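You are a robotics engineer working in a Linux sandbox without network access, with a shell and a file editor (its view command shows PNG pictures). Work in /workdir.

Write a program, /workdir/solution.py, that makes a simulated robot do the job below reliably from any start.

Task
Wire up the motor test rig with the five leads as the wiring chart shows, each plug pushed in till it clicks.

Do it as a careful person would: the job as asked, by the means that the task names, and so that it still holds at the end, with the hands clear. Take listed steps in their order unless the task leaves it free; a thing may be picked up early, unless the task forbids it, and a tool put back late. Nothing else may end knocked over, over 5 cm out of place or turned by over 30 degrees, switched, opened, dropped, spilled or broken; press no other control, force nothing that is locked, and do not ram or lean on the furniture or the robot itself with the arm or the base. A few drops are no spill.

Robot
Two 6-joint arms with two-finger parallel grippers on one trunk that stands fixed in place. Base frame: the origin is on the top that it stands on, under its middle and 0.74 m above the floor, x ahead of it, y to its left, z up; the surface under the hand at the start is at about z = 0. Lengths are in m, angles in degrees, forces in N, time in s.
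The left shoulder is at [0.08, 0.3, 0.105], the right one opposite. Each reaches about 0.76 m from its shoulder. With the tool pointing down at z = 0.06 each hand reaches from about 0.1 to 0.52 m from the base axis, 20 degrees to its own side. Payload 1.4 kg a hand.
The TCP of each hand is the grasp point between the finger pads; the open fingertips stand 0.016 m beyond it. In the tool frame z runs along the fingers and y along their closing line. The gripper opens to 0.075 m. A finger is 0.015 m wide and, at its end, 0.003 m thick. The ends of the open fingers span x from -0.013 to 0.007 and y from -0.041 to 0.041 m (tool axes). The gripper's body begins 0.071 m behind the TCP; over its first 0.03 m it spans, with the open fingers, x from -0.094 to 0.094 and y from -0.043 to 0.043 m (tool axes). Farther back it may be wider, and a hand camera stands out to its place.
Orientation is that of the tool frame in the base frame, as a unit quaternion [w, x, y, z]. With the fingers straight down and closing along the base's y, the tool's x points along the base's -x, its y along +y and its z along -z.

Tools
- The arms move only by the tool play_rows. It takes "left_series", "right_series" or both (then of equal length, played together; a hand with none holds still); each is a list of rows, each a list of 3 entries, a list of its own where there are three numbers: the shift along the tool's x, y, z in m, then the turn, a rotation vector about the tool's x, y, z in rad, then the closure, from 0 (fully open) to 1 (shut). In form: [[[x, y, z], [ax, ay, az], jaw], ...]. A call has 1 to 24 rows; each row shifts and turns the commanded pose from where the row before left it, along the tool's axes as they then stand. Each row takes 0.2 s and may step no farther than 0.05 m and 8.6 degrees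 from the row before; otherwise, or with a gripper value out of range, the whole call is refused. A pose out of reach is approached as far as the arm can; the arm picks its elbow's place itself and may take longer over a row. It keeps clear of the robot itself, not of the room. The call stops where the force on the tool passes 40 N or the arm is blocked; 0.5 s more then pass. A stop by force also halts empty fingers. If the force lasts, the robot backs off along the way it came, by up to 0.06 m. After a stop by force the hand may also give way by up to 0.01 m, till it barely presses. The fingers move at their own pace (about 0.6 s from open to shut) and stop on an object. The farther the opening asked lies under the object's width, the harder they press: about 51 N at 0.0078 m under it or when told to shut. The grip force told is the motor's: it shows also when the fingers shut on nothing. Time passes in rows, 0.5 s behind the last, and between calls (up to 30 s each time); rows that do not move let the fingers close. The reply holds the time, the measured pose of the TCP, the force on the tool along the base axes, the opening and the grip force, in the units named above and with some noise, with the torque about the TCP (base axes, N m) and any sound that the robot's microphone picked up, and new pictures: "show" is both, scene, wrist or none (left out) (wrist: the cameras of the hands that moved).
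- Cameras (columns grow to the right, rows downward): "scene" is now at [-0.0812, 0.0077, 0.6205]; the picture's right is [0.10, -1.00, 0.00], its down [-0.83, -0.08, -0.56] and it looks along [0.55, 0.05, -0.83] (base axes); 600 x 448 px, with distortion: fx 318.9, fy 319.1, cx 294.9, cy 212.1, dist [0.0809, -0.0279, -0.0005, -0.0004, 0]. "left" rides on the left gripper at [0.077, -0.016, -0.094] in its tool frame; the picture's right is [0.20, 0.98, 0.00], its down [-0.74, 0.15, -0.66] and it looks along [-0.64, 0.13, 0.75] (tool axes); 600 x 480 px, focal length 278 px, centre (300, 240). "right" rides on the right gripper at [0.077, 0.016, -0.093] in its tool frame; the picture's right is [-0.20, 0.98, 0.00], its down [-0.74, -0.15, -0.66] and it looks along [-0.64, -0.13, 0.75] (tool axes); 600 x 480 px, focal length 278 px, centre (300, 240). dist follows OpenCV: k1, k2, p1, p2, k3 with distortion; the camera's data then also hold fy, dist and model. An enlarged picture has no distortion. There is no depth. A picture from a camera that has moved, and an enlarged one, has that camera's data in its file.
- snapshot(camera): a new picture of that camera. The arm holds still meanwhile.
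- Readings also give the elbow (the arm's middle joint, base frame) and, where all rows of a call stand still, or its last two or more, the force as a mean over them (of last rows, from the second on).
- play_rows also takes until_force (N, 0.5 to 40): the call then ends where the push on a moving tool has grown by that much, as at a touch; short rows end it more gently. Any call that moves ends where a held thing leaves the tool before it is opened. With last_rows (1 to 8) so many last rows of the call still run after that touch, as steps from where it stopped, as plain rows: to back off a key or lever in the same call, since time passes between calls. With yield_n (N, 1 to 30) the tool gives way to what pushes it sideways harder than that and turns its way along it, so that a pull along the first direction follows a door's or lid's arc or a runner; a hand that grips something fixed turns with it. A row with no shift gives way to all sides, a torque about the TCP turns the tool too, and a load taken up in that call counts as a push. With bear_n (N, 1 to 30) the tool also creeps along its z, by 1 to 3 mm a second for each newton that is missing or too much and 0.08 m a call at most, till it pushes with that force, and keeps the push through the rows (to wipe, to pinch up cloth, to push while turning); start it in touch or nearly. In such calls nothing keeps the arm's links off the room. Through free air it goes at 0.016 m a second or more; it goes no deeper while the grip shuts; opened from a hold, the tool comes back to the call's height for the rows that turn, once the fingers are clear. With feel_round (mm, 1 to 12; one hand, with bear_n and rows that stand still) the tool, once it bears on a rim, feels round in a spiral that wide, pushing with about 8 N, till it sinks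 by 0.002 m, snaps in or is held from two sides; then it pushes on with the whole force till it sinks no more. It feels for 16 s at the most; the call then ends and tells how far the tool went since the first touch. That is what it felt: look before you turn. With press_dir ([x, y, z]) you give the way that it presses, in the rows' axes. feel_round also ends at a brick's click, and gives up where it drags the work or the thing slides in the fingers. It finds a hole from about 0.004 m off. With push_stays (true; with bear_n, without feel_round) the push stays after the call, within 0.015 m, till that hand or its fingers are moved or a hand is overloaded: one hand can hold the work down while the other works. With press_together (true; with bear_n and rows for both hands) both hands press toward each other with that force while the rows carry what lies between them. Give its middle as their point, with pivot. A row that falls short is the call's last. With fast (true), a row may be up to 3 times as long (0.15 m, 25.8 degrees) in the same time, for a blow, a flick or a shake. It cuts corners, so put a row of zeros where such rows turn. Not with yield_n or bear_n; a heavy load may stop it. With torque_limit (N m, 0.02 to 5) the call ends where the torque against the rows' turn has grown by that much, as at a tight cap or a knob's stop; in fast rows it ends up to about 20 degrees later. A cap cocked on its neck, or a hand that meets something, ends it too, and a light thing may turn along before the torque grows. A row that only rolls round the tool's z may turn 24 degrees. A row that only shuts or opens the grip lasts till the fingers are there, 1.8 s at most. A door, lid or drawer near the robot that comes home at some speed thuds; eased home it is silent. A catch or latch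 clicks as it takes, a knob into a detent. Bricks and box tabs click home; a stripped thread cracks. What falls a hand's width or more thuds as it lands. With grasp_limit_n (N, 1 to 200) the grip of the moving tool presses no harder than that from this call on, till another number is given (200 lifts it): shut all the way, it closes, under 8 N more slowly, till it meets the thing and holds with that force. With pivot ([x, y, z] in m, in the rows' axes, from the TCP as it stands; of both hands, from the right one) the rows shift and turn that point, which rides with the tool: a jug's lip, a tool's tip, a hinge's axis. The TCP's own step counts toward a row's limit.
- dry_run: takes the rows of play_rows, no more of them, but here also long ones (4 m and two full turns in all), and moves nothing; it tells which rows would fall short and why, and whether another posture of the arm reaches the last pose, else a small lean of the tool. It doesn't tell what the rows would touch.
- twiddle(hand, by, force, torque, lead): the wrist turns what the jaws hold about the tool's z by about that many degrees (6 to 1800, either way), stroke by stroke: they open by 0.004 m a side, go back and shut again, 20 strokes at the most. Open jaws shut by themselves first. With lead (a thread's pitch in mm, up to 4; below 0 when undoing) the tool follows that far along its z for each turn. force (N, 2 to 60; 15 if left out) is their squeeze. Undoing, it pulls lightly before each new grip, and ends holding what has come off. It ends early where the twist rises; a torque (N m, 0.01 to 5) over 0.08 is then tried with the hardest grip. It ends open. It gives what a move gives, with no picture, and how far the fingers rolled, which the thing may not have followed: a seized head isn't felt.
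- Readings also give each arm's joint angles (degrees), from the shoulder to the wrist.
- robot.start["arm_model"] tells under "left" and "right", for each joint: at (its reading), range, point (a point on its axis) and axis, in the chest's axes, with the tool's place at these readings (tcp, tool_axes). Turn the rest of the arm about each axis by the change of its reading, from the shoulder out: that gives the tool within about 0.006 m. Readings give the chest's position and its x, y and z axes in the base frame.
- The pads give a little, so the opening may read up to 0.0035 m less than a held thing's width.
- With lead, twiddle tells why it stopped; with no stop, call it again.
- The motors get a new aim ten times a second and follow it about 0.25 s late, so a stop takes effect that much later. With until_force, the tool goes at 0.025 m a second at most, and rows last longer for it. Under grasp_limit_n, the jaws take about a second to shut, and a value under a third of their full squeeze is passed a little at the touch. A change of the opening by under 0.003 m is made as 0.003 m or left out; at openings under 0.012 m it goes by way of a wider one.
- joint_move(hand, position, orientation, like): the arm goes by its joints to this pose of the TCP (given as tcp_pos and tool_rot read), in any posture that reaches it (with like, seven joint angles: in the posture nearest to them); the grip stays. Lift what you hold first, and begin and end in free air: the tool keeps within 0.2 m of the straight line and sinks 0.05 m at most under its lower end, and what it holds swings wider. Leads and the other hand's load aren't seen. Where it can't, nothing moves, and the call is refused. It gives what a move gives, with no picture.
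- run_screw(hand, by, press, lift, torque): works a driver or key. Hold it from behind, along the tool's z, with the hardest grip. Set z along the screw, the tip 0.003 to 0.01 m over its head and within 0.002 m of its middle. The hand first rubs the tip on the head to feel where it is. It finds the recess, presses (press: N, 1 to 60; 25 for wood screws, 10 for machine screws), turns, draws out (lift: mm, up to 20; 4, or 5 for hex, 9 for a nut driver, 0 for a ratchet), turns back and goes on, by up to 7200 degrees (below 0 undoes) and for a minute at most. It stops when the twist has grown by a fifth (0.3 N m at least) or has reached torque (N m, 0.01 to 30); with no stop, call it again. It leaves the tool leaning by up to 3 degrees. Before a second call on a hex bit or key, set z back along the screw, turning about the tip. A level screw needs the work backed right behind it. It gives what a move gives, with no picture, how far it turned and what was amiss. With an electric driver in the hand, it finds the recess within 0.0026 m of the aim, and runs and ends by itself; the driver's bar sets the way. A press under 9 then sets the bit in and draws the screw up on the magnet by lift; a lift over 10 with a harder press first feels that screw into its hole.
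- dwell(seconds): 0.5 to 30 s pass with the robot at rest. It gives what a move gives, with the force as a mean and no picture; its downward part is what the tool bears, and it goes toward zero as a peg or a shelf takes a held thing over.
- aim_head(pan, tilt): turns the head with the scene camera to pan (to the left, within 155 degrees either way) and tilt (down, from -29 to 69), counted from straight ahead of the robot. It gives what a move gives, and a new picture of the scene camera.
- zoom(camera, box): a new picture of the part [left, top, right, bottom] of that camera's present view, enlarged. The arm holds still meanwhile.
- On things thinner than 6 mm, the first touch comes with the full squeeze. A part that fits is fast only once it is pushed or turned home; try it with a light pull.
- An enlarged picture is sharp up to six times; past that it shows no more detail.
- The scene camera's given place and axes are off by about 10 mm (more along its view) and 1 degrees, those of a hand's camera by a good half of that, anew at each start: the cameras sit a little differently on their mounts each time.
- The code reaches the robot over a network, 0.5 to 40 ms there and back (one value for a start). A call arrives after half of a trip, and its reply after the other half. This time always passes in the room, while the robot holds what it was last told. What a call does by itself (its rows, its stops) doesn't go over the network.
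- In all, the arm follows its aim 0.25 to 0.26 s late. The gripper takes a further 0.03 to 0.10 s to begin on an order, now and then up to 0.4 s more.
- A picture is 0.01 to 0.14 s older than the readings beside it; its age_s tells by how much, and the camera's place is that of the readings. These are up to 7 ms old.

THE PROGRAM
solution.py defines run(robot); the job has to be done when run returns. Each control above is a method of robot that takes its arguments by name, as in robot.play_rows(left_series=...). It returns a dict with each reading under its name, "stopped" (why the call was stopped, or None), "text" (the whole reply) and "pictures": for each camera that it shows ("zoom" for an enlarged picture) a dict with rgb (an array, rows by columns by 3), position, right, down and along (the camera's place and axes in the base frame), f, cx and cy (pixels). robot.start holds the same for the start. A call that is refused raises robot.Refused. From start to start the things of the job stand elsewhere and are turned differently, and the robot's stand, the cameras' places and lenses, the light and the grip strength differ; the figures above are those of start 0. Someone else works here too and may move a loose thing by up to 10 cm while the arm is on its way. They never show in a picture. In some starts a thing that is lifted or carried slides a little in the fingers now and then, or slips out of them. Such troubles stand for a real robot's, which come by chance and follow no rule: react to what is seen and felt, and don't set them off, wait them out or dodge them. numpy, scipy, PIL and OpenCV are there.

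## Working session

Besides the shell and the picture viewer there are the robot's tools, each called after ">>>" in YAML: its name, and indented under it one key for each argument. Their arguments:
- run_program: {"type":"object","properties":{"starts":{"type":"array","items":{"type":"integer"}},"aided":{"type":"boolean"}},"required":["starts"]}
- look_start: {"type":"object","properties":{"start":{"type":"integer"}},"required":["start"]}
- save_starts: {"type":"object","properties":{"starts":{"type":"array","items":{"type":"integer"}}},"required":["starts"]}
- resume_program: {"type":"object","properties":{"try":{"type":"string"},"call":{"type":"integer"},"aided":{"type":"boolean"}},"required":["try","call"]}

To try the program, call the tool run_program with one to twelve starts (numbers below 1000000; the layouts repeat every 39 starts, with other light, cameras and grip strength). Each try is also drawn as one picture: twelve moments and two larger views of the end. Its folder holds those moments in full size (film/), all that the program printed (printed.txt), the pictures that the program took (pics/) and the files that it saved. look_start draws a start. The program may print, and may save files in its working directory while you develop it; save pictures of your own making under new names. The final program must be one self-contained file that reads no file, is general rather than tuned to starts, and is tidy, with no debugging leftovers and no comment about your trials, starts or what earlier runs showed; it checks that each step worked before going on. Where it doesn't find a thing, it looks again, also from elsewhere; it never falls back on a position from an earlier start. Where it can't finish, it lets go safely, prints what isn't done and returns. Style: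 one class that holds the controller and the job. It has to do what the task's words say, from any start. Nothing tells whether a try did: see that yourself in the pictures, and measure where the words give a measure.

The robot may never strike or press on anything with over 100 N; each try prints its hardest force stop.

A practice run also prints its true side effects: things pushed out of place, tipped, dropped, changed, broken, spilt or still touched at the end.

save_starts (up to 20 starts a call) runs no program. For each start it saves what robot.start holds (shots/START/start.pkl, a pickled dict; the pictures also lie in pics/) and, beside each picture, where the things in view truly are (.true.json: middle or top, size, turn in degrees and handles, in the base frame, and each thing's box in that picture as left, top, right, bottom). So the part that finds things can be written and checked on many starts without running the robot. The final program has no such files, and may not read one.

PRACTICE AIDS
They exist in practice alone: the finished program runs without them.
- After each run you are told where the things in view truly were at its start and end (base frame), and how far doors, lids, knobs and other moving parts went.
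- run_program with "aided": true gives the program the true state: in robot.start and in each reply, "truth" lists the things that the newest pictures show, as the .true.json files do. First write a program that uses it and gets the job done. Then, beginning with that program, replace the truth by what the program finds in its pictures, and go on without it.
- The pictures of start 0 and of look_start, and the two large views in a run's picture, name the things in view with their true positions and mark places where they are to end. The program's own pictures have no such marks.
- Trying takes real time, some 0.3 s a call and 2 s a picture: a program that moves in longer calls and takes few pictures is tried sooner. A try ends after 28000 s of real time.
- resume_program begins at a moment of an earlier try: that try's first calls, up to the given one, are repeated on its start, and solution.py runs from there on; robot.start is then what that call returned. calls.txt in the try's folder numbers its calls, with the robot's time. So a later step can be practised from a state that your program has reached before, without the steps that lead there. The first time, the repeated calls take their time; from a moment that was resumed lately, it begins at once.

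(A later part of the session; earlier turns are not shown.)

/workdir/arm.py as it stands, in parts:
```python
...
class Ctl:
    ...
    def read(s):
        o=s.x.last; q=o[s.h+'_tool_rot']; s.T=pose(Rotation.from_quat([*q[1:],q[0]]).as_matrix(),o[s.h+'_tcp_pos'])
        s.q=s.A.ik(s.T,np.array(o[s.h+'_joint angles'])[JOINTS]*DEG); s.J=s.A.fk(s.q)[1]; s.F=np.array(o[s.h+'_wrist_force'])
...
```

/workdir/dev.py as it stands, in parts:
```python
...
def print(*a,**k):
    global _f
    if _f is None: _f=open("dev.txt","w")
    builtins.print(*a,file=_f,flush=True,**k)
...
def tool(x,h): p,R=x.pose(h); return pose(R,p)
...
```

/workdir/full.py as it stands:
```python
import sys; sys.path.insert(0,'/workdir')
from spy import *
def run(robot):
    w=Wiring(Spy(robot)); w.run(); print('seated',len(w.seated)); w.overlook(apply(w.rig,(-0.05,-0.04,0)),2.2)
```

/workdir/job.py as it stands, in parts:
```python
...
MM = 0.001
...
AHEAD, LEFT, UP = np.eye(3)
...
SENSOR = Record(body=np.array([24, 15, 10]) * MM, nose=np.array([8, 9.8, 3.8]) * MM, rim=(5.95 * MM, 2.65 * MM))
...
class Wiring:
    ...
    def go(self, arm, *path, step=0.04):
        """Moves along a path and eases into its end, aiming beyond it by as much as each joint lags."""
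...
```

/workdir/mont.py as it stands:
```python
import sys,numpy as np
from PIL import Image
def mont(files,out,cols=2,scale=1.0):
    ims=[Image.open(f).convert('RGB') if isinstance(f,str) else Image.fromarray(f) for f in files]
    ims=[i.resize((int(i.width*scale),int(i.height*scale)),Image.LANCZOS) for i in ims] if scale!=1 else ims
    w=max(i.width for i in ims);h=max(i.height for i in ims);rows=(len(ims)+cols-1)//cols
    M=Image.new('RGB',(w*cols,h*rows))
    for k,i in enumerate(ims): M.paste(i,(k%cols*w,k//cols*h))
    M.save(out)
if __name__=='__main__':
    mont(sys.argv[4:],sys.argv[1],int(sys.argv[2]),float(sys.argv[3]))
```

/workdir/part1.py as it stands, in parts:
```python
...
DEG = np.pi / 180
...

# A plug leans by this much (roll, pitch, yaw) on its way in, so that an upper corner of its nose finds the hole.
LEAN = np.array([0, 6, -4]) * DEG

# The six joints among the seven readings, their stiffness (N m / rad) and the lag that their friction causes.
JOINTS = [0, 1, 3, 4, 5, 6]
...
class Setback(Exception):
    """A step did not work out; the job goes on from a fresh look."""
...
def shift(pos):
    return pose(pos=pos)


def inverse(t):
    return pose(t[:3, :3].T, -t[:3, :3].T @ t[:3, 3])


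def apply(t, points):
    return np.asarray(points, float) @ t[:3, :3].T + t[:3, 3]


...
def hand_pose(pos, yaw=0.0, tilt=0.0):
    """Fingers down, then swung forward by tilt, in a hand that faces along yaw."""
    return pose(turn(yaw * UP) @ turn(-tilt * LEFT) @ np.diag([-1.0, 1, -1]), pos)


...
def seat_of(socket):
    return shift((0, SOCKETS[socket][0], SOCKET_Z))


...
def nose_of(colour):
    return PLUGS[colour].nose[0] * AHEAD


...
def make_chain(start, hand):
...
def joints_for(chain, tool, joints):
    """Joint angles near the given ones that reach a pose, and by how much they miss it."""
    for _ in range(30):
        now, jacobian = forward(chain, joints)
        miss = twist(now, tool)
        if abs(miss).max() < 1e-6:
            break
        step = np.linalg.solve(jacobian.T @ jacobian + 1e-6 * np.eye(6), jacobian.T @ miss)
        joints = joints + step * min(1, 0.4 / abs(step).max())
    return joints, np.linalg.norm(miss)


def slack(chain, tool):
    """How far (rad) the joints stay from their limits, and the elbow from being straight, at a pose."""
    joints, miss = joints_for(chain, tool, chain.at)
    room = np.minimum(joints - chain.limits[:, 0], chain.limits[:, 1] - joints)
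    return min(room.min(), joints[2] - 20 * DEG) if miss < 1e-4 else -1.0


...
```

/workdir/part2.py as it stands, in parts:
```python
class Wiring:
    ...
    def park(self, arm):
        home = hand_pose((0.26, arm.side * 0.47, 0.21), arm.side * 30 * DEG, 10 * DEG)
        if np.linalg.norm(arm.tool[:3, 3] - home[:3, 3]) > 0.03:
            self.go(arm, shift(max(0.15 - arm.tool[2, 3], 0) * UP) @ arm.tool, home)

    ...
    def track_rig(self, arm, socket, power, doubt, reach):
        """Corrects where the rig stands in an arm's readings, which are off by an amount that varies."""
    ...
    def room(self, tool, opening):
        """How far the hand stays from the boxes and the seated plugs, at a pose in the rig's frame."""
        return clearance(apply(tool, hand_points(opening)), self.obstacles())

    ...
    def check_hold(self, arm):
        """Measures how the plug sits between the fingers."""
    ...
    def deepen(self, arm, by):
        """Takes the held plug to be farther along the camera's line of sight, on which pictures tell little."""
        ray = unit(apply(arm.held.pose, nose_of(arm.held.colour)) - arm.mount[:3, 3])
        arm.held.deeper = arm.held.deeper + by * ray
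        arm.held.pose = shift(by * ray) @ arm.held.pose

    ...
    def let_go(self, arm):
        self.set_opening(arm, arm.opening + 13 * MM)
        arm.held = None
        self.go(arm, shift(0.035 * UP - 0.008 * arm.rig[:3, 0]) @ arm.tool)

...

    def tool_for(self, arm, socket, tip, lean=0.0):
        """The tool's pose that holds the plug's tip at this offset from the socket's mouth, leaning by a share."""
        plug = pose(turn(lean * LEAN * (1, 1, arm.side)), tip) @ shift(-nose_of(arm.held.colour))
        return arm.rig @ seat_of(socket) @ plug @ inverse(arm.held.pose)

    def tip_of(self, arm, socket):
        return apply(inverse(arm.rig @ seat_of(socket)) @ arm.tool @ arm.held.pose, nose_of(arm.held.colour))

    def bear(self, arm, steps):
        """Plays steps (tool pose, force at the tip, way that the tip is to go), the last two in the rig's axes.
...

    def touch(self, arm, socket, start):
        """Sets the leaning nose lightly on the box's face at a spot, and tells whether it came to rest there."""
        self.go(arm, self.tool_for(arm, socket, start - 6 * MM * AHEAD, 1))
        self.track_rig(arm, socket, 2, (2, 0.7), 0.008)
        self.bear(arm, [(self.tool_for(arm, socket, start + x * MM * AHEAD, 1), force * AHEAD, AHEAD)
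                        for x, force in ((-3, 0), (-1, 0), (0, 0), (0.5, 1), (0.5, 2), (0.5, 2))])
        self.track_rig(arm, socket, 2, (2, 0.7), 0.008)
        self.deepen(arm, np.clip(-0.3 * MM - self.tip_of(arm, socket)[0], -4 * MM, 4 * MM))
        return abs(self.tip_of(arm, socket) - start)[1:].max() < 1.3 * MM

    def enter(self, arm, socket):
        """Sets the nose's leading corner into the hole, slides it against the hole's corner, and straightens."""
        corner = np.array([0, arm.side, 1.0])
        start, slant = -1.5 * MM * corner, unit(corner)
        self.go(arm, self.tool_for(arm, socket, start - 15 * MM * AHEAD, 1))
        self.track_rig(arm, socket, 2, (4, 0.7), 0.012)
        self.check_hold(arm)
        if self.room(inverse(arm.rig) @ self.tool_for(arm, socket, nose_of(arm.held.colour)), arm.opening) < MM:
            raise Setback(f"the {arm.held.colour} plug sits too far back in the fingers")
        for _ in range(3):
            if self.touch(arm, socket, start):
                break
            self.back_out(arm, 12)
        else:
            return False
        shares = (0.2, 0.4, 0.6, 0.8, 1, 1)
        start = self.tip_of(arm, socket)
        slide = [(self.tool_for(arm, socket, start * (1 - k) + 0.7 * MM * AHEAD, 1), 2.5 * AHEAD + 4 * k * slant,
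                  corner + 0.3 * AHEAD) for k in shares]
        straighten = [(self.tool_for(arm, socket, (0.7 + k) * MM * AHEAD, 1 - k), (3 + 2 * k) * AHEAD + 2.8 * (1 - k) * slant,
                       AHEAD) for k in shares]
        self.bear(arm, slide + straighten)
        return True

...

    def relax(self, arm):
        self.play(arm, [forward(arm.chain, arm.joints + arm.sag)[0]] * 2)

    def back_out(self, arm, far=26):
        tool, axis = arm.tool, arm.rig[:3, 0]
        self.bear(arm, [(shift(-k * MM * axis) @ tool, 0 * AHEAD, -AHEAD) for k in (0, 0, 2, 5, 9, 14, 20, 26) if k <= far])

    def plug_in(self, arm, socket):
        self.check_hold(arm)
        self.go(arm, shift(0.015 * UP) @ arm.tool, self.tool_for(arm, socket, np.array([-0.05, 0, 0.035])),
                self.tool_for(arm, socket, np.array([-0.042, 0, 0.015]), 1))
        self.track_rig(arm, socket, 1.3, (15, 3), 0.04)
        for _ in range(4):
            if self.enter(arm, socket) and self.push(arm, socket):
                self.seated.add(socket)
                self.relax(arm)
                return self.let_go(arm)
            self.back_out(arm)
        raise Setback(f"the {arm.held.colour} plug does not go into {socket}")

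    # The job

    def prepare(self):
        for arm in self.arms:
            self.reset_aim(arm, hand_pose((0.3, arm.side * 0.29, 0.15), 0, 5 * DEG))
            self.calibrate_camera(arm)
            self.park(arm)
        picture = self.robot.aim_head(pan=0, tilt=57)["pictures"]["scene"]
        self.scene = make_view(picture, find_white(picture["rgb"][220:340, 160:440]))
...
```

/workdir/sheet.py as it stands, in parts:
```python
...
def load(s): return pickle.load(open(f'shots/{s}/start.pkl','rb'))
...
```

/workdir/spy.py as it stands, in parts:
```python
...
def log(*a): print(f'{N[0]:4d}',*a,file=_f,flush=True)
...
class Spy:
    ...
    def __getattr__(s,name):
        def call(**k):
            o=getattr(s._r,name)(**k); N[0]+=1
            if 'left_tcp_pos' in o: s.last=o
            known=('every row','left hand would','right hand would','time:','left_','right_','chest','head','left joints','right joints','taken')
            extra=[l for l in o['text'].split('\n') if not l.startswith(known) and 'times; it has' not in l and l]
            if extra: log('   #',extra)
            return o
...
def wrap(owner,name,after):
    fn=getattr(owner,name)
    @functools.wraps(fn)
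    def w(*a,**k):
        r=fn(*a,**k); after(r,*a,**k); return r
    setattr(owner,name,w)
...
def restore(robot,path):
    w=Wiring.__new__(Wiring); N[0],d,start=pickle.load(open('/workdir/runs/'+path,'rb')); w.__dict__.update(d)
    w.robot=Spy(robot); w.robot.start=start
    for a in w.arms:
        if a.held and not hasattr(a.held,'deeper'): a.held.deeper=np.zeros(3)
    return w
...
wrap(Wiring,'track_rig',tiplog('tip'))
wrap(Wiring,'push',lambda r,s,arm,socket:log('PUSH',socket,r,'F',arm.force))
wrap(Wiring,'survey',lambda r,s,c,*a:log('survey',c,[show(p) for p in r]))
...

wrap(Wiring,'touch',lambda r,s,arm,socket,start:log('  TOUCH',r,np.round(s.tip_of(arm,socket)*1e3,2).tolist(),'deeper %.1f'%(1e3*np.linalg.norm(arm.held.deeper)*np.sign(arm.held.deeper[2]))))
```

```bash
cd /workdir && cat >> spy.py <<'E'
def where(w,arm,colour):
    r=w.robot.snapshot(camera=arm.name); T=r['truth']; T=T if isinstance(T,list) else sum(T.values(),[])
    c=[t for t in T if t['name']==colour+' plug']; p=apply(arm.tool@arm.held.pose,(-0.008,0,0))
    if not c: return None
    t=min(c,key=lambda t:np.linalg.norm(p-t['centre'])); return t['centre'],t['yaw'],t['tilt'],t['foot_top_z']
E
cat > solution.py <<'E'
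import sys; sys.path.insert(0,'/workdir')
from spy import *
def run(robot):
    w=restore(robot,'025_start0/state_39.pkl'); arm=w.arms[0]; S='tester SENSOR'
    w.check_hold(arm); w.deepen(arm,2.2*MM)
    w.go(arm, shift(0.015 * UP) @ arm.tool, w.tool_for(arm, S, np.array([-0.05, 0, 0.035])),w.tool_for(arm, S, np.array([-0.042, 0, 0.015]), 1))
    w.track_rig(arm, S, 1.3, (15, 3), 0.04)
    def tip(): w.track_rig(arm,S,2,(2,.7),0.008); return np.round(w.tip_of(arm,S)*1e3,1).tolist()
    for k in range(14):
        at=lambda x:w.tool_for(arm,S,np.array([x,0,0])*MM)
        w.go(arm,at(-15)); tip(); w.go(arm,at(-6)); t0=tip()
        w.bear(arm,[(at(x),f*AHEAD,AHEAD) for x,f in ((-3, 0), (-1, 0), (0, 0), (0.5, 1), (0.5, 2), (0.5, 2))]); t1=tip(); r1=arm.tool[0,3]
        a=at(0)
        w.bear(arm,[(shift(MM*arm.rig[:3,0])@a,f*AHEAD,AHEAD) for f in (5,8,11,11)]); t2=tip(); r2=arm.tool[0,3]
        log('RES',t0,t1,t2,'%.1f %.1f'%(r1*1e3,r2*1e3),where(w,arm,'white'),w.clicked)
        if t2[0]>2.5:
            for f in (16,21,26):
                w.bear(arm,[(shift(w.tip_of(arm,S)[0]*arm.rig[:3,0])@a,f*AHEAD,AHEAD)]*3); c=w.clicked; log('RES  more',f,tip(),arm.force,c)
                if c: return
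        w.back_out(arm)
E
```

```text
(no output)
```

>>> resume_program:
  try: "runs/025_start0"
  call: 39
  aided: true

```text
start 0: the program ran to its end; ended at 163 s after 143 calls; force stops 0; side effects: rig white lead a is still touched; picture: runs/032_start0/film.png
truly, at the start (base frame, m): yellow lead middle [0.213, 0.294, 0.003]; yellow plug middle [0.311, 0.276, 0.006], turned -115.0 degrees; yellow plug middle [0.288, 0.229, 0.006], turned -115.0 degrees; orange lead middle [0.239, 0.114, 0.003]; orange plug middle [0.341, 0.141, 0.006], turned -83.0 degrees; orange plug middle [0.328, 0.093, 0.006], turned -87.0 degrees; white lead middle [0.252, 0.032, 0.003]; white plug middle [0.35, 0.04, 0.005], turned -101.0 degrees; white plug middle [0.344, -0.008, 0.005], turned -98.0 degrees; blue lead middle [0.233, -0.132, 0.003]; blue plug middle [0.314, -0.073, 0.006], turned -68.0 degrees; blue plug middle [0.333, -0.121, 0.006], turned -68.0 degrees; red lead middle [0.248, -0.228, 0.003]; red plug middle [0.339, -0.187, 0.006], turned -80.0 degrees; red plug middle [0.347, -0.238, 0.006], turned -80.0 degrees; scrap tray middle [0.357, -0.42, 0.015], turned -90.0 degrees
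truly, at the end (base frame, m): yellow lead middle [0.213, 0.294, 0.003]; yellow plug middle [0.311, 0.276, 0.006], turned -115.0 degrees; yellow plug middle [0.288, 0.229, 0.006], turned -115.0 degrees; orange lead middle [0.239, 0.114, 0.003]; orange plug middle [0.341, 0.141, 0.006], turned -83.0 degrees; orange plug middle [0.328, 0.093, 0.006], turned -87.0 degrees; white lead middle [0.256, -0.006, 0.01]; white plug middle [0.355, 0.013, 0.031], turned -87.0 degrees; white plug middle [0.345, -0.01, 0.005], turned -74.0 degrees; blue lead middle [0.233, -0.132, 0.003]; blue plug middle [0.314, -0.073, 0.006], turned -68.0 degrees; blue plug middle [0.333, -0.121, 0.006], turned -68.0 degrees; red lead middle [0.248, -0.228, 0.003]; red plug middle [0.339, -0.187, 0.006], turned -80.0 degrees; red plug middle [0.347, -0.238, 0.006], turned -80.0 degrees; wheel nut middle [0.347, -0.6, 0.094], turned -90.0 degrees
```

```bash
cd /workdir && grep -E "RES|#" runs/032_start0/dev.txt | cut -c1-190 | head -60
```

```text
  51 RES [-5.7, 0.9, -0.8] [-0.3, -1.2, 0.8] [1.8, -0.5, 1.2] 355.7 359.5 ([0.378, 0.01, 0.036], -89.0, 91, [0.03, 0.041]) False
  61 RES [-6.7, 1.3, -0.9] [-0.4, -0.8, 1.0] [1.4, -0.4, 0.9] 355.6 359.3 ([0.378, 0.01, 0.036], -89.0, 91, [0.031, 0.041]) False
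  71 RES [-6.3, 0.2, -0.6] [-0.6, -0.2, 0.8] [1.4, -0.2, 1.1] 355.7 359.1 ([0.377, 0.01, 0.036], -89.0, 91, [0.031, 0.041]) False
  81 RES [-5.7, 0.4, -1.0] [-0.3, -0.5, 1.1] [1.4, -0.5, 1.0] 355.9 359.4 ([0.378, 0.01, 0.036], -89.0, 91, [0.031, 0.041]) False
  91 RES [-7.7, 1.9, -0.9] [-0.1, -2.1, 1.4] [1.9, -1.1, 1.1] 356.2 360.0 ([0.378, 0.009, 0.036], -88.0, 90, [0.031, 0.041]) False
 101 RES [-3.9, -2.7, 1.0] [-0.3, -1.5, 0.4] [1.8, -0.8, 0.4] 356.1 359.8 ([0.378, 0.01, 0.036], -89.0, 92, [0.03, 0.041]) False
 111 RES [-7.5, 0.9, 0.6] [-0.4, -1.6, 0.4] [1.4, -0.9, 0.4] 356.0 359.3 ([0.378, 0.01, 0.036], -88.0, 92, [0.03, 0.041]) False
 121 RES [-5.1, 1.6, -0.4] [-0.5, -1.8, 0.4] [1.7, -1.1, 0.6] 356.0 360.0 ([0.378, 0.01, 0.036], -88.0, 92, [0.03, 0.041]) False
 131 RES [-5.8, 0.0, -0.5] [-0.4, 0.0, 0.6] [0.7, -0.4, 0.9] 355.9 358.9 ([0.377, 0.01, 0.036], -88.0, 92, [0.03, 0.041]) False
 141 RES [-7.4, 2.3, -1.5] [-0.2, -2.1, 0.5] [1.5, -0.7, 0.6] 356.0 359.6 ([0.378, 0.01, 0.036], -88.0, 92, [0.03, 0.041]) False
 151 RES [-7.3, 0.6, -2.3] [-0.1, 2.5, 0.6] [0.0, 2.6, 0.4] 356.0 357.9 ([0.376, 0.013, 0.036], -88.0, 92, [0.03, 0.041]) False
 161 RES [-6.8, -0.5, -0.2] [-0.4, 0.1, 0.5] [0.9, -0.2, 0.6] 356.0 359.0 ([0.377, 0.01, 0.036], -88.0, 92, [0.03, 0.041]) False
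 171 RES [-5.7, 1.3, 0.0] [0.3, 0.1, 0.2] [0.9, -0.3, 0.4] 356.4 358.7 ([0.377, 0.011, 0.036], -88.0, 92, [0.03, 0.041]) False
 181 RES [-6.2, 0.0, -0.0] [-0.4, -0.1, 0.6] [1.1, -0.3, 0.4] 356.1 359.0 ([0.377, 0.01, 0.036], -88.0, 92, [0.03, 0.041]) False
```

```bash
cd /workdir && python3 - <<'E'
s=open('solution.py').read()
s=s.replace("range(14)","range(3)").replace("if t2[0]>2.5:","if t2[0]>0.5:").replace("(16,21,26)","(15,19,23,27,31,35)")
s=s.replace("log('RES  more',f,tip(),arm.force,c)","log('RES  more',f,tip(),eul(inverse(arm.rig)@arm.tool@arm.held.pose),arm.force,where(w,arm,'white'),c)")
open('solution.py','w').write(s)
E
```

```text
(no output)
```

>>> resume_program:
  try: "runs/025_start0"
  call: 39
  aided: true

```text
start 0: the program ran to its end; ended at 55 s after 21 calls; force stops 0; side effects: rig white lead a is still touched; picture: runs/033_start0/film.png
truly, at the start (base frame, m): yellow lead middle [0.213, 0.294, 0.003]; yellow plug middle [0.311, 0.276, 0.006], turned -115.0 degrees; yellow plug middle [0.288, 0.229, 0.006], turned -115.0 degrees; orange lead middle [0.239, 0.114, 0.003]; orange plug middle [0.341, 0.141, 0.006], turned -83.0 degrees; orange plug middle [0.328, 0.093, 0.006], turned -87.0 degrees; white lead middle [0.252, 0.032, 0.003]; white plug middle [0.35, 0.04, 0.005], turned -101.0 degrees; white plug middle [0.344, -0.008, 0.005], turned -98.0 degrees; blue lead middle [0.233, -0.132, 0.003]; blue plug middle [0.314, -0.073, 0.006], turned -68.0 degrees; blue plug middle [0.333, -0.121, 0.006], turned -68.0 degrees; red lead middle [0.248, -0.228, 0.003]; red plug middle [0.339, -0.187, 0.006], turned -80.0 degrees; red plug middle [0.347, -0.238, 0.006], turned -80.0 degrees; scrap tray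 middle [0.357, -0.42, 0.015], turned -90.0 degrees
truly, at the end (base frame, m): yellow lead middle [0.213, 0.294, 0.003]; yellow plug middle [0.311, 0.276, 0.006], turned -115.0 degrees; yellow plug middle [0.288, 0.229, 0.006], turned -115.0 degrees; orange lead middle [0.239, 0.114, 0.003]; orange plug middle [0.341, 0.141, 0.006], turned -83.0 degrees; orange plug middle [0.328, 0.093, 0.006], turned -87.0 degrees; white lead middle [0.271, 0.003, 0.012]; white plug middle [0.384, 0.01, 0.036], turned -89.0 degrees; white plug middle [0.343, -0.009, 0.005], turned -75.0 degrees; blue lead middle [0.233, -0.132, 0.003]; blue plug middle [0.314, -0.073, 0.006], turned -68.0 degrees; blue plug middle [0.333, -0.121, 0.006], turned -68.0 degrees; red lead middle [0.248, -0.228, 0.003]; red plug middle [0.339, -0.187, 0.006], turned -80.0 degrees; red plug middle [0.347, -0.238, 0.006], turned -80.0 degrees; wheel nut middle [0.347, -0.6, 0.094], turned -90.0 degrees
```

```bash
cd /workdir && grep -E "RES|#" runs/033_start0/dev.txt | cut -c1-190 | head -60
```

```text
  51 RES [-7.0, 0.1, -0.3] [-0.1, -2.0, 0.8] [1.5, -0.9, 1.2] 355.8 359.3 ([0.378, 0.01, 0.036], -89.0, 91, [0.031, 0.041]) False
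  54 RES  more 15 [2.7, -0.6, 1.0] [-0.4  0.5 -0.1] [-12.    1.5  -2.1] ([0.379, 0.01, 0.036], -89.0, 91, [0.031, 0.041]) False
  57 RES  more 19 [3.6, -0.5, 1.3] [-0.6  0.4 -0.1] [-15.7   2.1  -2.2] ([0.38, 0.01, 0.036], -89.0, 91, [0.031, 0.041]) False
  58    # ['heard: snap']
  60 RES  more 23 [8.1, -0.4, 1.3] [-0.6  0.2  0.1] [-17.8   2.   -3.4] ([0.384, 0.01, 0.036], -89.0, 91, [0.031, 0.041]) True
```

```bash
cd /workdir
python3 - <<'E'
s=open('part2.py').read()
old=s[s.index('    def tool_for('):s.index('    def tip_of(')]
new='''    def tool_for(self, arm, socket, tip):
        """The tool's pose that holds the plug straight, with its tip at this offset from the socket's mouth."""
        return arm.rig @ seat_of(socket) @ shift(tip - nose_of(arm.held.colour)) @ inverse(arm.held.pose)

'''
s=s.replace(old,new)
old=s[s.index('    def touch('):s.index('    def relax(')]
new='''    def touch(self, arm, socket, spot):
        """Sets the nose lightly on the box's face at a spot, and returns where it came to rest."""
        self.go(arm, self.tool_for(arm, socket, spot - 17 * MM * AHEAD))
        self.track_rig(arm, socket, 2, (4, 0.7), 0.012)
        self.check_hold(arm)
        if self.room(inverse(arm.rig) @ self.tool_for(arm, socket, nose_of(arm.held.colour)), arm.opening) < MM:
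            raise Setback(f"the {arm.held.colour} plug sits too far back in the fingers")
        self.go(arm, self.tool_for(arm, socket, spot - 7 * MM * AHEAD))
        self.track_rig(arm, socket, 2, (2, 0.7), 0.008)
        self.bear(arm, [(self.tool_for(arm, socket, spot + x * MM * AHEAD), force * AHEAD, AHEAD)
                        for x, force in ((-3, 0), (-1, 0), (0, 0), (0.5, 1), (0.5, 2), (0.5, 2))])
        self.track_rig(arm, socket, 2, (2, 0.7), 0.008)
        self.deepen(arm, np.clip(-self.tip_of(arm, socket)[0], -4 * MM, 4 * MM))
        return self.tip_of(arm, socket)

    def enter(self, arm, socket, spot):
        """Brings the nose into the socket's mouth, aiming anew by what it missed."""
        trim = np.zeros(3)
        for _ in range(5):
            miss = (self.touch(arm, socket, spot + trim) - spot) * (0, 1, 1)
            if np.linalg.norm(miss) < 1.6 * MM:
                return True
            trim -= 0.4 * np.clip(miss, -3 * MM, 3 * MM)
            self.back_out(arm)
        return False

    def push(self, arm, socket):
        """Pushes straight on, ever harder, till the plug clicks. Gives up if the nose is not in the hole."""
        anchor, axis, last = self.tool_for(arm, socket, np.zeros(3)), arm.rig[:3, 0], 3
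        start = apply(anchor @ arm.held.pose, nose_of(arm.held.colour))
        for force in (11, 17, 22, 27, 31, 35):
            depth = (apply(arm.tool @ arm.held.pose, nose_of(arm.held.colour)) - start) @ axis
            tool = shift(axis * (depth + MM)) @ anchor
            self.bear(arm, [(tool, f * AHEAD, AHEAD) for f in (*np.linspace(last, force, 4)[1:], force)])
            last = force
            if self.clicked:
                return True
            self.track_rig(arm, socket, 2, (3, 0.7), 0.008)
            tip = self.tip_of(arm, socket)
            if tip[0] < (force - 14) * 0.15 * MM or np.hypot(*tip[1:]) > 3 * MM:
                break
        return False

'''
s=s.replace(old,new)
s=s.replace('''    def back_out(self, arm, far=26):''','''    def back_out(self, arm):''').replace(" if k <= far])","])")
old=s[s.index('    def plug_in('):s.index('    # The job')]
new='''    def plug_in(self, arm, socket):
        self.check_hold(arm)
        self.go(arm, shift(0.015 * UP) @ arm.tool, self.tool_for(arm, socket, np.array([-0.05, 0, 0.035])),
                self.tool_for(arm, socket, np.array([-0.042, 0, 0.015])))
        self.track_rig(arm, socket, 1.3, (15, 3), 0.04)
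        for spot in np.array([(0, 0, 0.5), (0, 0, 1.5), (0, 0, -0.7), (0, 0, 0.5)]) * MM:
            if self.enter(arm, socket, spot):
                if self.push(arm, socket):
                    self.seated.add(socket)
                    self.relax(arm)
                    return self.let_go(arm)
                self.back_out(arm)
        raise Setback(f"the {arm.held.colour} plug does not go into {socket}")

'''
s=s.replace(old,new)
s=s.replace("home = hand_pose((0.26, arm.side * 0.47, 0.21), arm.side * 30 * DEG, 10 * DEG)","home = hand_pose((0.27, arm.side * 0.47, 0.2), arm.side * 30 * DEG, 25 * DEG)")
s=s.replace("for _ in range(30):\n            if not self.open_sockets","for _ in range(14):\n            if not self.open_sockets")
open('part2.py','w').write(s)
s=open('part1.py').read()
i=s.index("# A plug leans by this much"); j=s.index("# The six joints")
s=s[:i]+s[j:]
open('part1.py','w').write(s)
s=open('spy.py').read()
s=s.replace("log('  TOUCH',r,np.round(s.tip_of(arm,socket)*1e3,2).tolist()","log('  TOUCH',np.round(start*1e3,1).tolist(),np.round(r*1e3,2).tolist()")
s=s.replace("wrap(Wiring,'push',lambda r,s,arm,socket:log('PUSH',socket,r,'F',arm.force))","wrap(Wiring,'push',lambda r,s,arm,socket:(r and s.track_rig(arm,socket,2,(3,.7),0.008),log('PUSH',socket,r,'F',arm.force)))")
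open('spy.py','w').write(s)
E
cat part1.py part2.py > job.py; cp full.py solution.py; python3 - <<'E'
import sys; sys.path.insert(0,'/workdir')
from job import *
import pickle
st=pickle.load(open('/workdir/shots/0/start.pkl','rb'))
for side,n in ((1,'left'),(-1,'right')):
    ch=make_chain(st,n)
    for t in (10,25,35): print(n,t,slack(ch,hand_pose((0.27, side * 0.47, 0.2), side * 30 * DEG, t * DEG))/DEG)
E
```

```text
left 10 4.224751615284104
left 25 19.647815900238687
left 35 30.06241075018405
right 10 4.218895080719754
right 25 19.63675850876845
right 35 30.048029310177494
```

>>> run_program:
  starts: [0]
  aided: true

```text
start 0: the program ran to its end; ended at 388 s after 398 calls; force stops 0; side effects: none; picture: runs/034_start0/film.png
truly, at the start (base frame, m): yellow lead middle [0.213, 0.294, 0.003]; yellow plug middle [0.311, 0.276, 0.006], turned -115.0 degrees; yellow plug middle [0.288, 0.229, 0.006], turned -115.0 degrees; orange lead middle [0.239, 0.114, 0.003]; orange plug middle [0.341, 0.141, 0.006], turned -83.0 degrees; orange plug middle [0.328, 0.093, 0.006], turned -87.0 degrees; white lead middle [0.252, 0.032, 0.003]; white plug middle [0.35, 0.04, 0.005], turned -101.0 degrees; white plug middle [0.344, -0.008, 0.005], turned -98.0 degrees; blue lead middle [0.233, -0.132, 0.003]; blue plug middle [0.314, -0.073, 0.006], turned -68.0 degrees; blue plug middle [0.333, -0.121, 0.006], turned -68.0 degrees; red lead middle [0.248, -0.228, 0.003]; red plug middle [0.339, -0.187, 0.006], turned -80.0 degrees; red plug middle [0.347, -0.238, 0.006], turned -80.0 degrees; scrap tray middle [0.357, -0.42, 0.015], turned -90.0 degrees
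truly, at the end (base frame, m): yellow lead middle [0.213, 0.294, 0.003]; yellow plug middle [0.311, 0.276, 0.006], turned -115.0 degrees; yellow plug middle [0.288, 0.229, 0.006], turned -115.0 degrees; orange lead middle [0.303, -0.065, 0.026]; orange plug middle [0.384, 0.043, 0.036], turned -90.0 degrees; orange plug middle [0.384, -0.172, 0.036], turned -92.0 degrees; white lead middle [0.29, -0.037, 0.019]; white plug middle [0.384, 0.01, 0.035], turned -90.0 degrees; white plug middle [0.384, -0.083, 0.036], turned -88.0 degrees; blue lead middle [0.304, -0.01, 0.021]; blue plug middle [0.384, 0.099, 0.036], turned -88.0 degrees; blue plug middle [0.384, -0.116, 0.036], turned -90.0 degrees; red lead middle [0.268, 0.021, 0.012]; red plug middle [0.384, 0.071, 0.036], turned -90.0 degrees; red plug middle [0.293, -0.116, 0.006], turned -161.0 degrees; wheel nut middle [0.347, -0.6, 0.094], turned -90.0 degrees
seated 7
```

```bash
cd /workdir; grep -E "tip|TOUCH|PUSH|#|FETCH|PRINT|RELOC" runs/034_start0/dev.txt | cut -c1-130 | head -130
```

```text
  31 FETCH left white [-33.  -32.    4.3][  1.9   0.8 -10.4] grip [180.  30. 180.]
  42    tip tester SENSOR [-48.09, -5.54, 16.96] [-0.7  0.7 -1. ] F [ 0.3 -0.3 -0.3]
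  44    tip tester SENSOR [-19.13, -0.14, 0.33] [-0.6 -0.2  0.2] F [-1.3  2.7 -1. ]
  47    tip tester SENSOR [-6.95, -0.01, -0.61] [ 0.2 -0.8  0.2] F [-1.2  0.6 -0.5]
  49    tip tester SENSOR [-1.54, -0.74, 1.58] [-0.   0.2 -0.5] F [-3.7  0.8 -0.9]
  49   TOUCH [0.0, 0.0, 0.5] [-0.1, -0.64, 1.05] deeper 1.5
  51    tip tester SENSOR [1.17, -0.73, 1.05] [ 0.1  0.3 -0.4] F [-10.1   1.6  -1.1]
  53    tip tester SENSOR [3.66, -0.33, 0.99] [-0.2  0.4  0. ] F [-15.1   1.   -1.5]
  54    # ['heard: snap']
  55    tip tester SENSOR [7.84, -0.56, 1.06] [-0.4  0.5  0.1] F [-19.    0.6  -1.9]
  55 PUSH tester SENSOR True F [-19.    0.6  -1.9]
  64 FETCH right white [-40.8 -77.9   4.9][-0.6  0.5 17. ] grip [180.  30. 180.]
  75    tip motor SENSOR [-54.53, 0.63, 14.6] [-0.7  1.   0.7] F [0.  0.1 2.1]
  77    tip motor SENSOR [-17.83, -4.95, 1.27] [-0.  -0.8  0.2] F [-1.  -1.2  0.3]
  80    tip motor SENSOR [-7.25, -2.7, 0.52] [-0.2 -0.8 -0.1] F [-2.1 -1.9 -1.2]
  82    tip motor SENSOR [-2.27, 0.02, 1.57] [0.2 0.7 0.8] F [-3.8 -0.6  1.7]
  82   TOUCH [0.0, 0.0, 0.5] [-0.17, -0.2, 0.74] deeper 2.3
  84    tip motor SENSOR [0.48, -0.55, 0.7] [0.3 0.7 0.4] F [-10.7  -0.5  -0.9]
  86    tip motor SENSOR [2.98, 0.37, 0.75] [0.4 0.8 0.2] F [-14.    0.4  -2. ]
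  87    # ['heard: snap']
  88    tip motor SENSOR [7.42, 0.15, 0.39] [ 0.8  0.9 -0.1] F [-18.    0.9  -2.3]
  88 PUSH motor SENSOR True F [-18.    0.9  -2.3]
  97 FETCH right blue [ -50.6 -188.9    5.6][-0.   0.4 22.6] grip [180.  30. 180.]
 108    tip motor A [-42.81, 7.37, 15.04] [ 0.   0.8 -0.3] F [-0.1 -0.6  0.6]
 110    tip motor A [-16.12, -2.69, 1.41] [ 0.1 -0.5 -0.5] F [-0.4 -0.4  1. ]
 113    tip motor A [-6.62, -1.2, 1.24] [ 0.2 -0.3  0. ] F [-1.9 -0.7 -1.2]
 115    tip motor A [0.54, 0.32, 1.38] [ 0.4  0.3 -0. ] F [-4.5 -1.9  0.1]
 115   TOUCH [0.0, 0.0, 0.5] [0.03, 0.37, 1.56] deeper -0.5
 117    tip motor A [1.79, 0.38, 1.51] [0.2 0.2 0. ] F [-9.9 -0.7 -1.4]
 119    tip motor A [4.04, 0.52, 1.25] [0.1 0.4 0.1] F [-15.5   1.   -1.8]
 120    # ['heard: snap']
 121    tip motor A [8.47, 0.34, 1.24] [0.6 0.4 0. ] F [-17.9   2.1  -2.4]
 121 PUSH motor A True F [-17.9   2.1  -2.4]
 130 FETCH right blue [ -49.2 -122.4    6. ][ 0.  -0.1 18.1] grip [180.  30. 180.]
 141    tip tester A [-18.0, 2.67, 16.7] [-0.6  0.7  0. ] F [-0.5  0.2  0.8]
 143    tip tester A [-17.75, 0.19, -5.51] [-1.   0.6 -0.3] F [0.8 2.2 0.9]
 146    tip tester A [-7.98, -2.02, -6.23] [-0.4  0.3 -0.7] F [ 1.5  1.  -0.3]
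 148    tip tester A [0.09, 0.04, 0.73] [0.1 0.2 0.1] F [-4.  -1.5 -1.4]
 148   TOUCH [0.0, 0.0, 0.5] [0.01, 0.05, 0.76] deeper -0.1
 150    tip tester A [3.32, 0.14, 0.69] [ 0.4  0.2 -0.3] F [-8.6 -0.9 -2.1]
 152    tip tester A [5.22, -0.24, 0.96] [ 0.6  1.1 -0.1] F [-14.6   1.   -1.6]
 153    # ['heard: snap']
 154    tip tester A [9.16, 0.11, 0.47] [0.7 1.4 0. ] F [-18.6  -1.1  -2.9]
 154 PUSH tester A True F [-18.6  -1.1  -2.9]
 163 FETCH right orange [-55.   22.2   6. ][-0.   0.7  3.4] grip [180.  30. 180.]
 174    tip motor C [-67.06, 3.87, 6.51] [-0.2  0.4 -1. ] F [-0.6 -0.5  0.6]
 176    tip motor C [-20.4, -5.3, -0.6] [ 0.2  0.5 -0.8] F [-2.  -1.4 -1.3]
 179    tip motor C [-7.68, -1.42, 0.09] [-0.2 -0.  -0.4] F [-1.9 -0.3 -1.4]
 181    tip motor C [-1.56, 0.33, 0.3] [-0.3  0.5 -0. ] F [-4.2 -1.6 -0.2]
 181   TOUCH [0.0, 0.0, 0.5] [-0.08, 0.13, -0.17] deeper 1.6
 183    tip motor C [0.28, 0.14, 0.03] [-0.2  0.5 -0.3] F [-7.5  0.1 -5.1]
 185    tip motor C [2.12, 0.01, 0.14] [-0.3  0.6 -0.8] F [-12.5   1.2  -4.9]
 186    # ['heard: snap', 'stops so far: 1', 'stopped in row 4 (right hand): the arm was blocked; the commanded pose is now the me
 186 PRINT the right arm was stopped: stopped in row 4 (right hand): the arm was blocked; the commanded pose is now the measured o
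 187    # ['stops so far: 1']
 188    # ['heard: pop', 'stops so far: 1']
 189    # ['stops so far: 1']
 190    # ['stops so far: 1']
 191    # ['stops so far: 1']
 192    # ['stops so far: 1']
 193    # ['stops so far: 1']
 194    # ['stops so far: 1']
 199 FETCH right orange [ -50.1 -242.3    5.8][ 0.   0.3 -6.8] grip [180.  30. 180.]
 200    # ['stops so far: 1']
 202    # ['stops so far: 1']
 204    # ['stops so far: 1']
 206    # ['stops so far: 1']
 207    # ['stops so far: 1']
 209    # ['stops so far: 1']
 210    tip motor C [-39.18, 2.72, 14.62] [-0.1 -1.4  1.5] F [-0.8  0.9  0. ]
 211    # ['stops so far: 1']
 212    tip motor C [-16.49, -0.71, 1.62] [ 0.5 -0.4 -0. ] F [-1.9 -1.1 -1.1]
 214    # ['stops so far: 1']
 215    tip motor C [-6.93, -0.45, 1.15] [ 0.1  0.1 -0.6] F [-2.4 -0.5 -1.1]
 216    # ['stops so far: 1']
 217    tip motor C [-2.41, 0.16, 1.55] [-0.1  0.8 -0. ] F [-4.3 -0.3 -0.5]
 217   TOUCH [0.0, 0.0, 0.5] [-0.16, -0.09, 0.74] deeper 2.4
 218    # ['stops so far: 1']
 219    tip motor C [0.85, -0.24, 0.82] [ 0.1  0.6 -0.4] F [-9.6  0.4 -3.4]
 220    # ['stops so far: 1']
 221    tip motor C [2.35, -0.6, 0.86] [ 0.2  0.6 -0.5] F [-13.2   1.   -4.3]
 222    # ['heard: snap', 'stops so far: 2', 'stopped in row 4 (right hand): the arm was blocked; the commanded pose is now the me
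 222 PRINT the right arm was stopped: stopped in row 4 (right hand): the arm was blocked; the commanded pose is now the measured o
 223    # ['stops so far: 2']
 224    # ['stops so far: 2']
 225    # ['heard: pop', 'stops so far: 2']
 226    # ['stops so far: 2']
 227    # ['stops so far: 2']
 228    # ['stops so far: 2']
 229    # ['stops so far: 2']
 230    # ['stops so far: 2']
 235 FETCH right orange [ -50.1 -241.8    6.1][-0.   0.2 -5.4] grip [180.  30. 180.]
 236    # ['stops so far: 2']
 238    # ['stops so far: 2']
 240    # ['stops so far: 2']
 242    # ['stops so far: 2']
 243    # ['stops so far: 2']
 245    # ['stops so far: 2']
 246    tip motor C [-37.85, 1.94, 13.71] [ 0.4 -1.4  1.6] F [-0.6  0.7  1.2]
 247    # ['stops so far: 2']
 248    tip motor C [-16.14, 1.44, 1.96] [ 0.3 -0.3  0.1] F [-2.4  0.3  0. ]
 250    # ['stops so far: 2']
 251    tip motor C [-7.77, -0.81, 0.73] [ 0.4  0.2 -0.6] F [-1.4 -1.1 -1.2]
 252    # ['stops so far: 2']
 253    tip motor C [-2.04, -0.16, 1.37] [-0.5  0.5 -0.2] F [-5.7 -0.4  0.3]
 253   TOUCH [0.0, 0.0, 0.5] [-0.13, -0.37, 0.67] deeper 2.0
 254    # ['stops so far: 2']
 255    tip motor C [0.85, -0.11, 0.76] [-0.4  0.5 -0.4] F [-8.4  1.4 -1.6]
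 256    # ['stops so far: 2']
 257    tip motor C [2.57, -0.35, 0.6] [ 0.1  0.7 -0.4] F [-12.5   1.3  -2.5]
 258    # ['heard: snap', 'stops so far: 2']
 259    tip motor C [6.51, -0.49, 0.69] [-0.1  0.6 -0.6] F [-17.3   0.4  -4. ]
 259 PUSH motor C True F [-17.3   0.4  -4. ]
 260    # ['stops so far: 2']
 261    # ['stops so far: 2']
 262    # ['stops so far: 2']
 263    # ['stops so far: 2']
 268 FETCH right orange [-125.2  -47.4    6.4][-0.  -0.2 67.5] grip [180.  30. 180.]
 269    # ['stops so far: 2']
 271    # ['stops so far: 2']
 273    # ['stops so far: 2']
 275    # ['stops so far: 2']
 276    # ['stops so far: 2']
 278    # ['stops so far: 2']
 279    tip tester C [-24.5, -0.13, 18.62] [-0.   0.   2.4] F [-0.2 -0.2  0.8]
 280    # ['stops so far: 2']
 281    tip tester C [-15.41, 1.16, 0.82] [ 0.6 -0.9 -0.1] F [-0.2 -0.4  0.2]
 283    # ['stops so far: 2']
 284    tip tester C [-7.78, -2.73, 1.34] [0.4 0.7 0. ] F [-1.6 -1.3  0.3]
 285    # ['stops so far: 2']
```

```bash
cd /workdir && sed -i "s/'left joints','right joints','taken')/'left joints','right joints','taken','stops so far')/" spy.py; grep -E "TOUCH|PUSH|heard|FETCH|PRINT|RELOC|survey" runs/034_start0/dev.txt | awk '$1>260' | cut -c1-230; grep "stopped in" runs/034_start0/dev.txt | head -1; grep -E "in grip" runs/034_start0/dev.txt | cut -c1-120 | awk '{print $1,$3,$4}' | tr '\n' ';' | cut -c1-1500
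```

```text
 266 survey orange ['[-125.2  -47.4    6.4][-0.  -0.2 67.5]']
 268 FETCH right orange [-125.2  -47.4    6.4][-0.  -0.2 67.5] grip [180.  30. 180.]
 286   TOUCH [0.0, 0.0, 0.5] [0.06, 0.71, 1.19] deeper -0.8
 290 PUSH tester C False F [-16.   -0.6   0.2]
 298   TOUCH [0.0, 0.0, 1.5] [-0.04, 0.49, 0.94] deeper -0.2
 303    # ['heard: snap', 'stops so far: 2']
 304 PUSH tester C True F [-19.5  -0.1  -1.7]
 311 survey red ['[ -35.8 -307.1    5. ][-0.   1.6  9.9]', '[ -44.2 -259.2    5.3][-0.   1.   8.2]']
 313 FETCH right red [ -44.2 -259.2    5.3][-0.   1.   8.2] grip [180.  30. 180.]
 331   TOUCH [0.0, 0.0, 0.5] [0.03, 0.26, 1.17] deeper -0.4
 336    # ['heard: snap', 'stops so far: 2']
 337 PUSH tester B True F [-18.1  -0.1  -0.8]
 344 survey red ['[ -85.4 -174.4    5.6][ -0.   -0.5 -48.1]']
 346 FETCH left red [ -85.4 -174.4    5.6][ -0.   -0.5 -48.1] grip [180.  30. 180.]
 348 PRINT the red plug is not where it was
 356 survey red ['[ -85.1 -174.5    5.4][  0.    0.2 -47.6]']
 358 FETCH left red [ -85.1 -174.5    5.4][  0.    0.2 -47.6] grip [180.  30. 180.]
 365 PRINT the fingers did not close on the red plug
 373 survey red ['[ -82.2 -176.4    5.5][ -0.    0.8 -53.4]']
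 375 FETCH left red [ -82.2 -176.4    5.5][ -0.    0.8 -53.4] grip [180.  30. 180.]
 382 PRINT the fingers did not close on the red plug
 390 survey red []
 390 PRINT no red plug is in sight
 395 survey red []
 395 PRINT no red plug is in sight
 397 PRINT not plugged in: supply OUTPUT, tester POWER, motor B
 186    # ['heard: snap', 'stops so far: 1', 'stopped in row 4 (right hand): the arm was blocked; the commanded pose is now the measured one']
35 white 0.98;37 white 0.97;40 white 0.96;45 white 0.94;68 white 0.98;70 white 0.96;73 white 0.97;78 white 0.98;101 blue 0.92;103 blue 0.87;106 blue 0.91;111 blue 0.86;134 blue 0.93;136 blue 0.89;139 blue 0.93;144 blue 0.96;167 orange 0.94;169 orange 0.88;172 orange 0.89;177 orange 0.90;203 orange 0.94;205 orange 0.96;208 orange 0.99;213 orange 0.99;239 orange 0.94;241 orange 0.97;244 orange 1.00;249 orange 0.99;272 orange 0.90;274 orange 0.84;277 orange 0.91;282 orange 0.89;294 orange 0.97;317 red 0.92;319 red 0.87;322 red 1.00;327 red 0.97;362 red 0.71;364 red 0.48;379 red 0.67;381 red 0.81;
```

View /workdir/runs/034_start0/film.png

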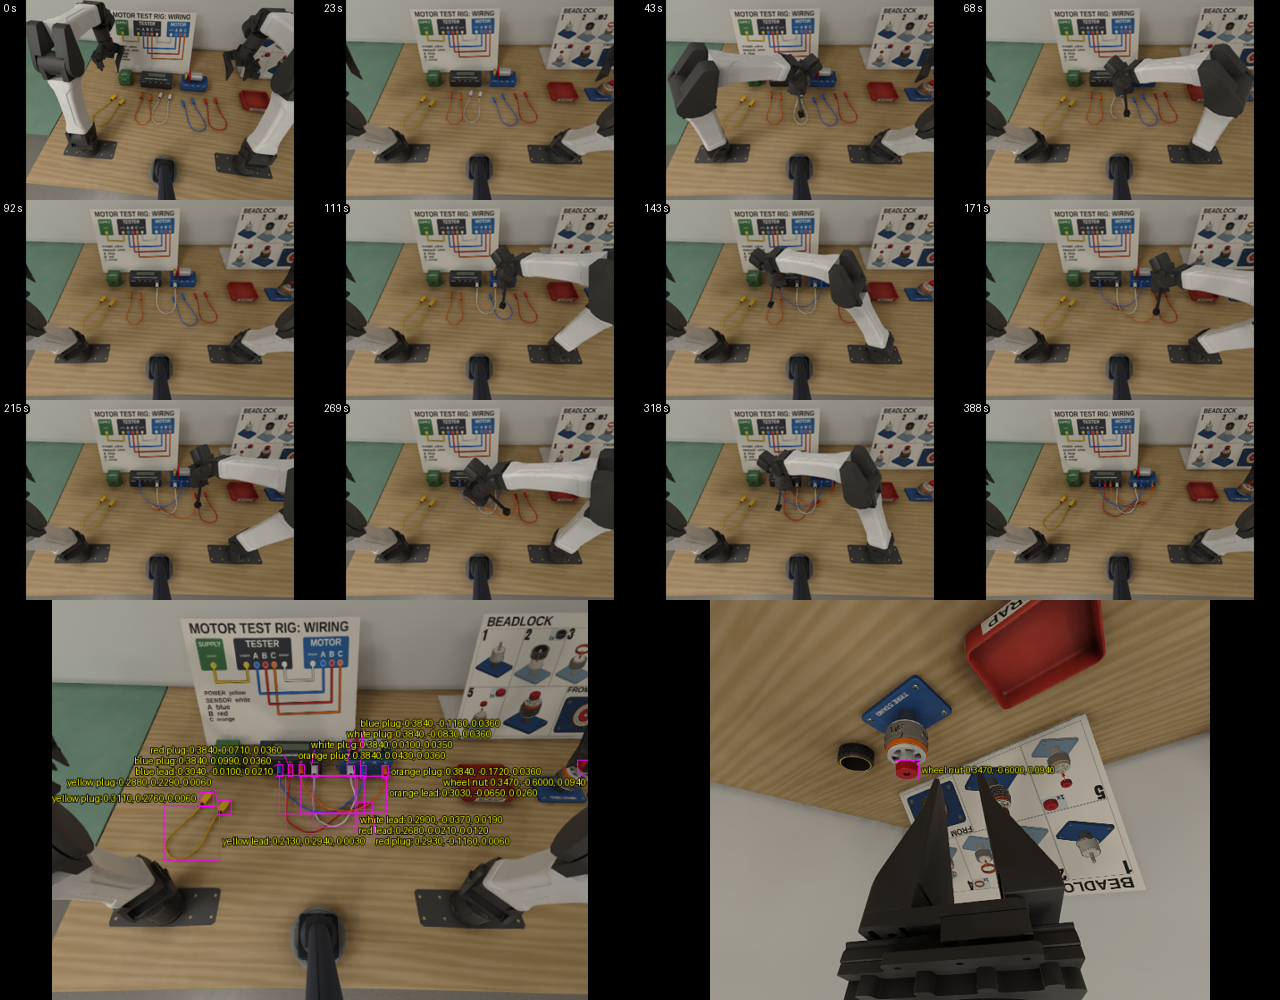

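```bash
cd /workdir && d=runs/034_start0/dbg; python3 mont.py m.png 3 1 $d/0310_scene.jpg $d/0343_scene.jpg $d/0362_plug.jpg $d/0364_plug.jpg $d/0381_plug.jpg $d/0398_scene.jpg
```

```text
(no output)
```

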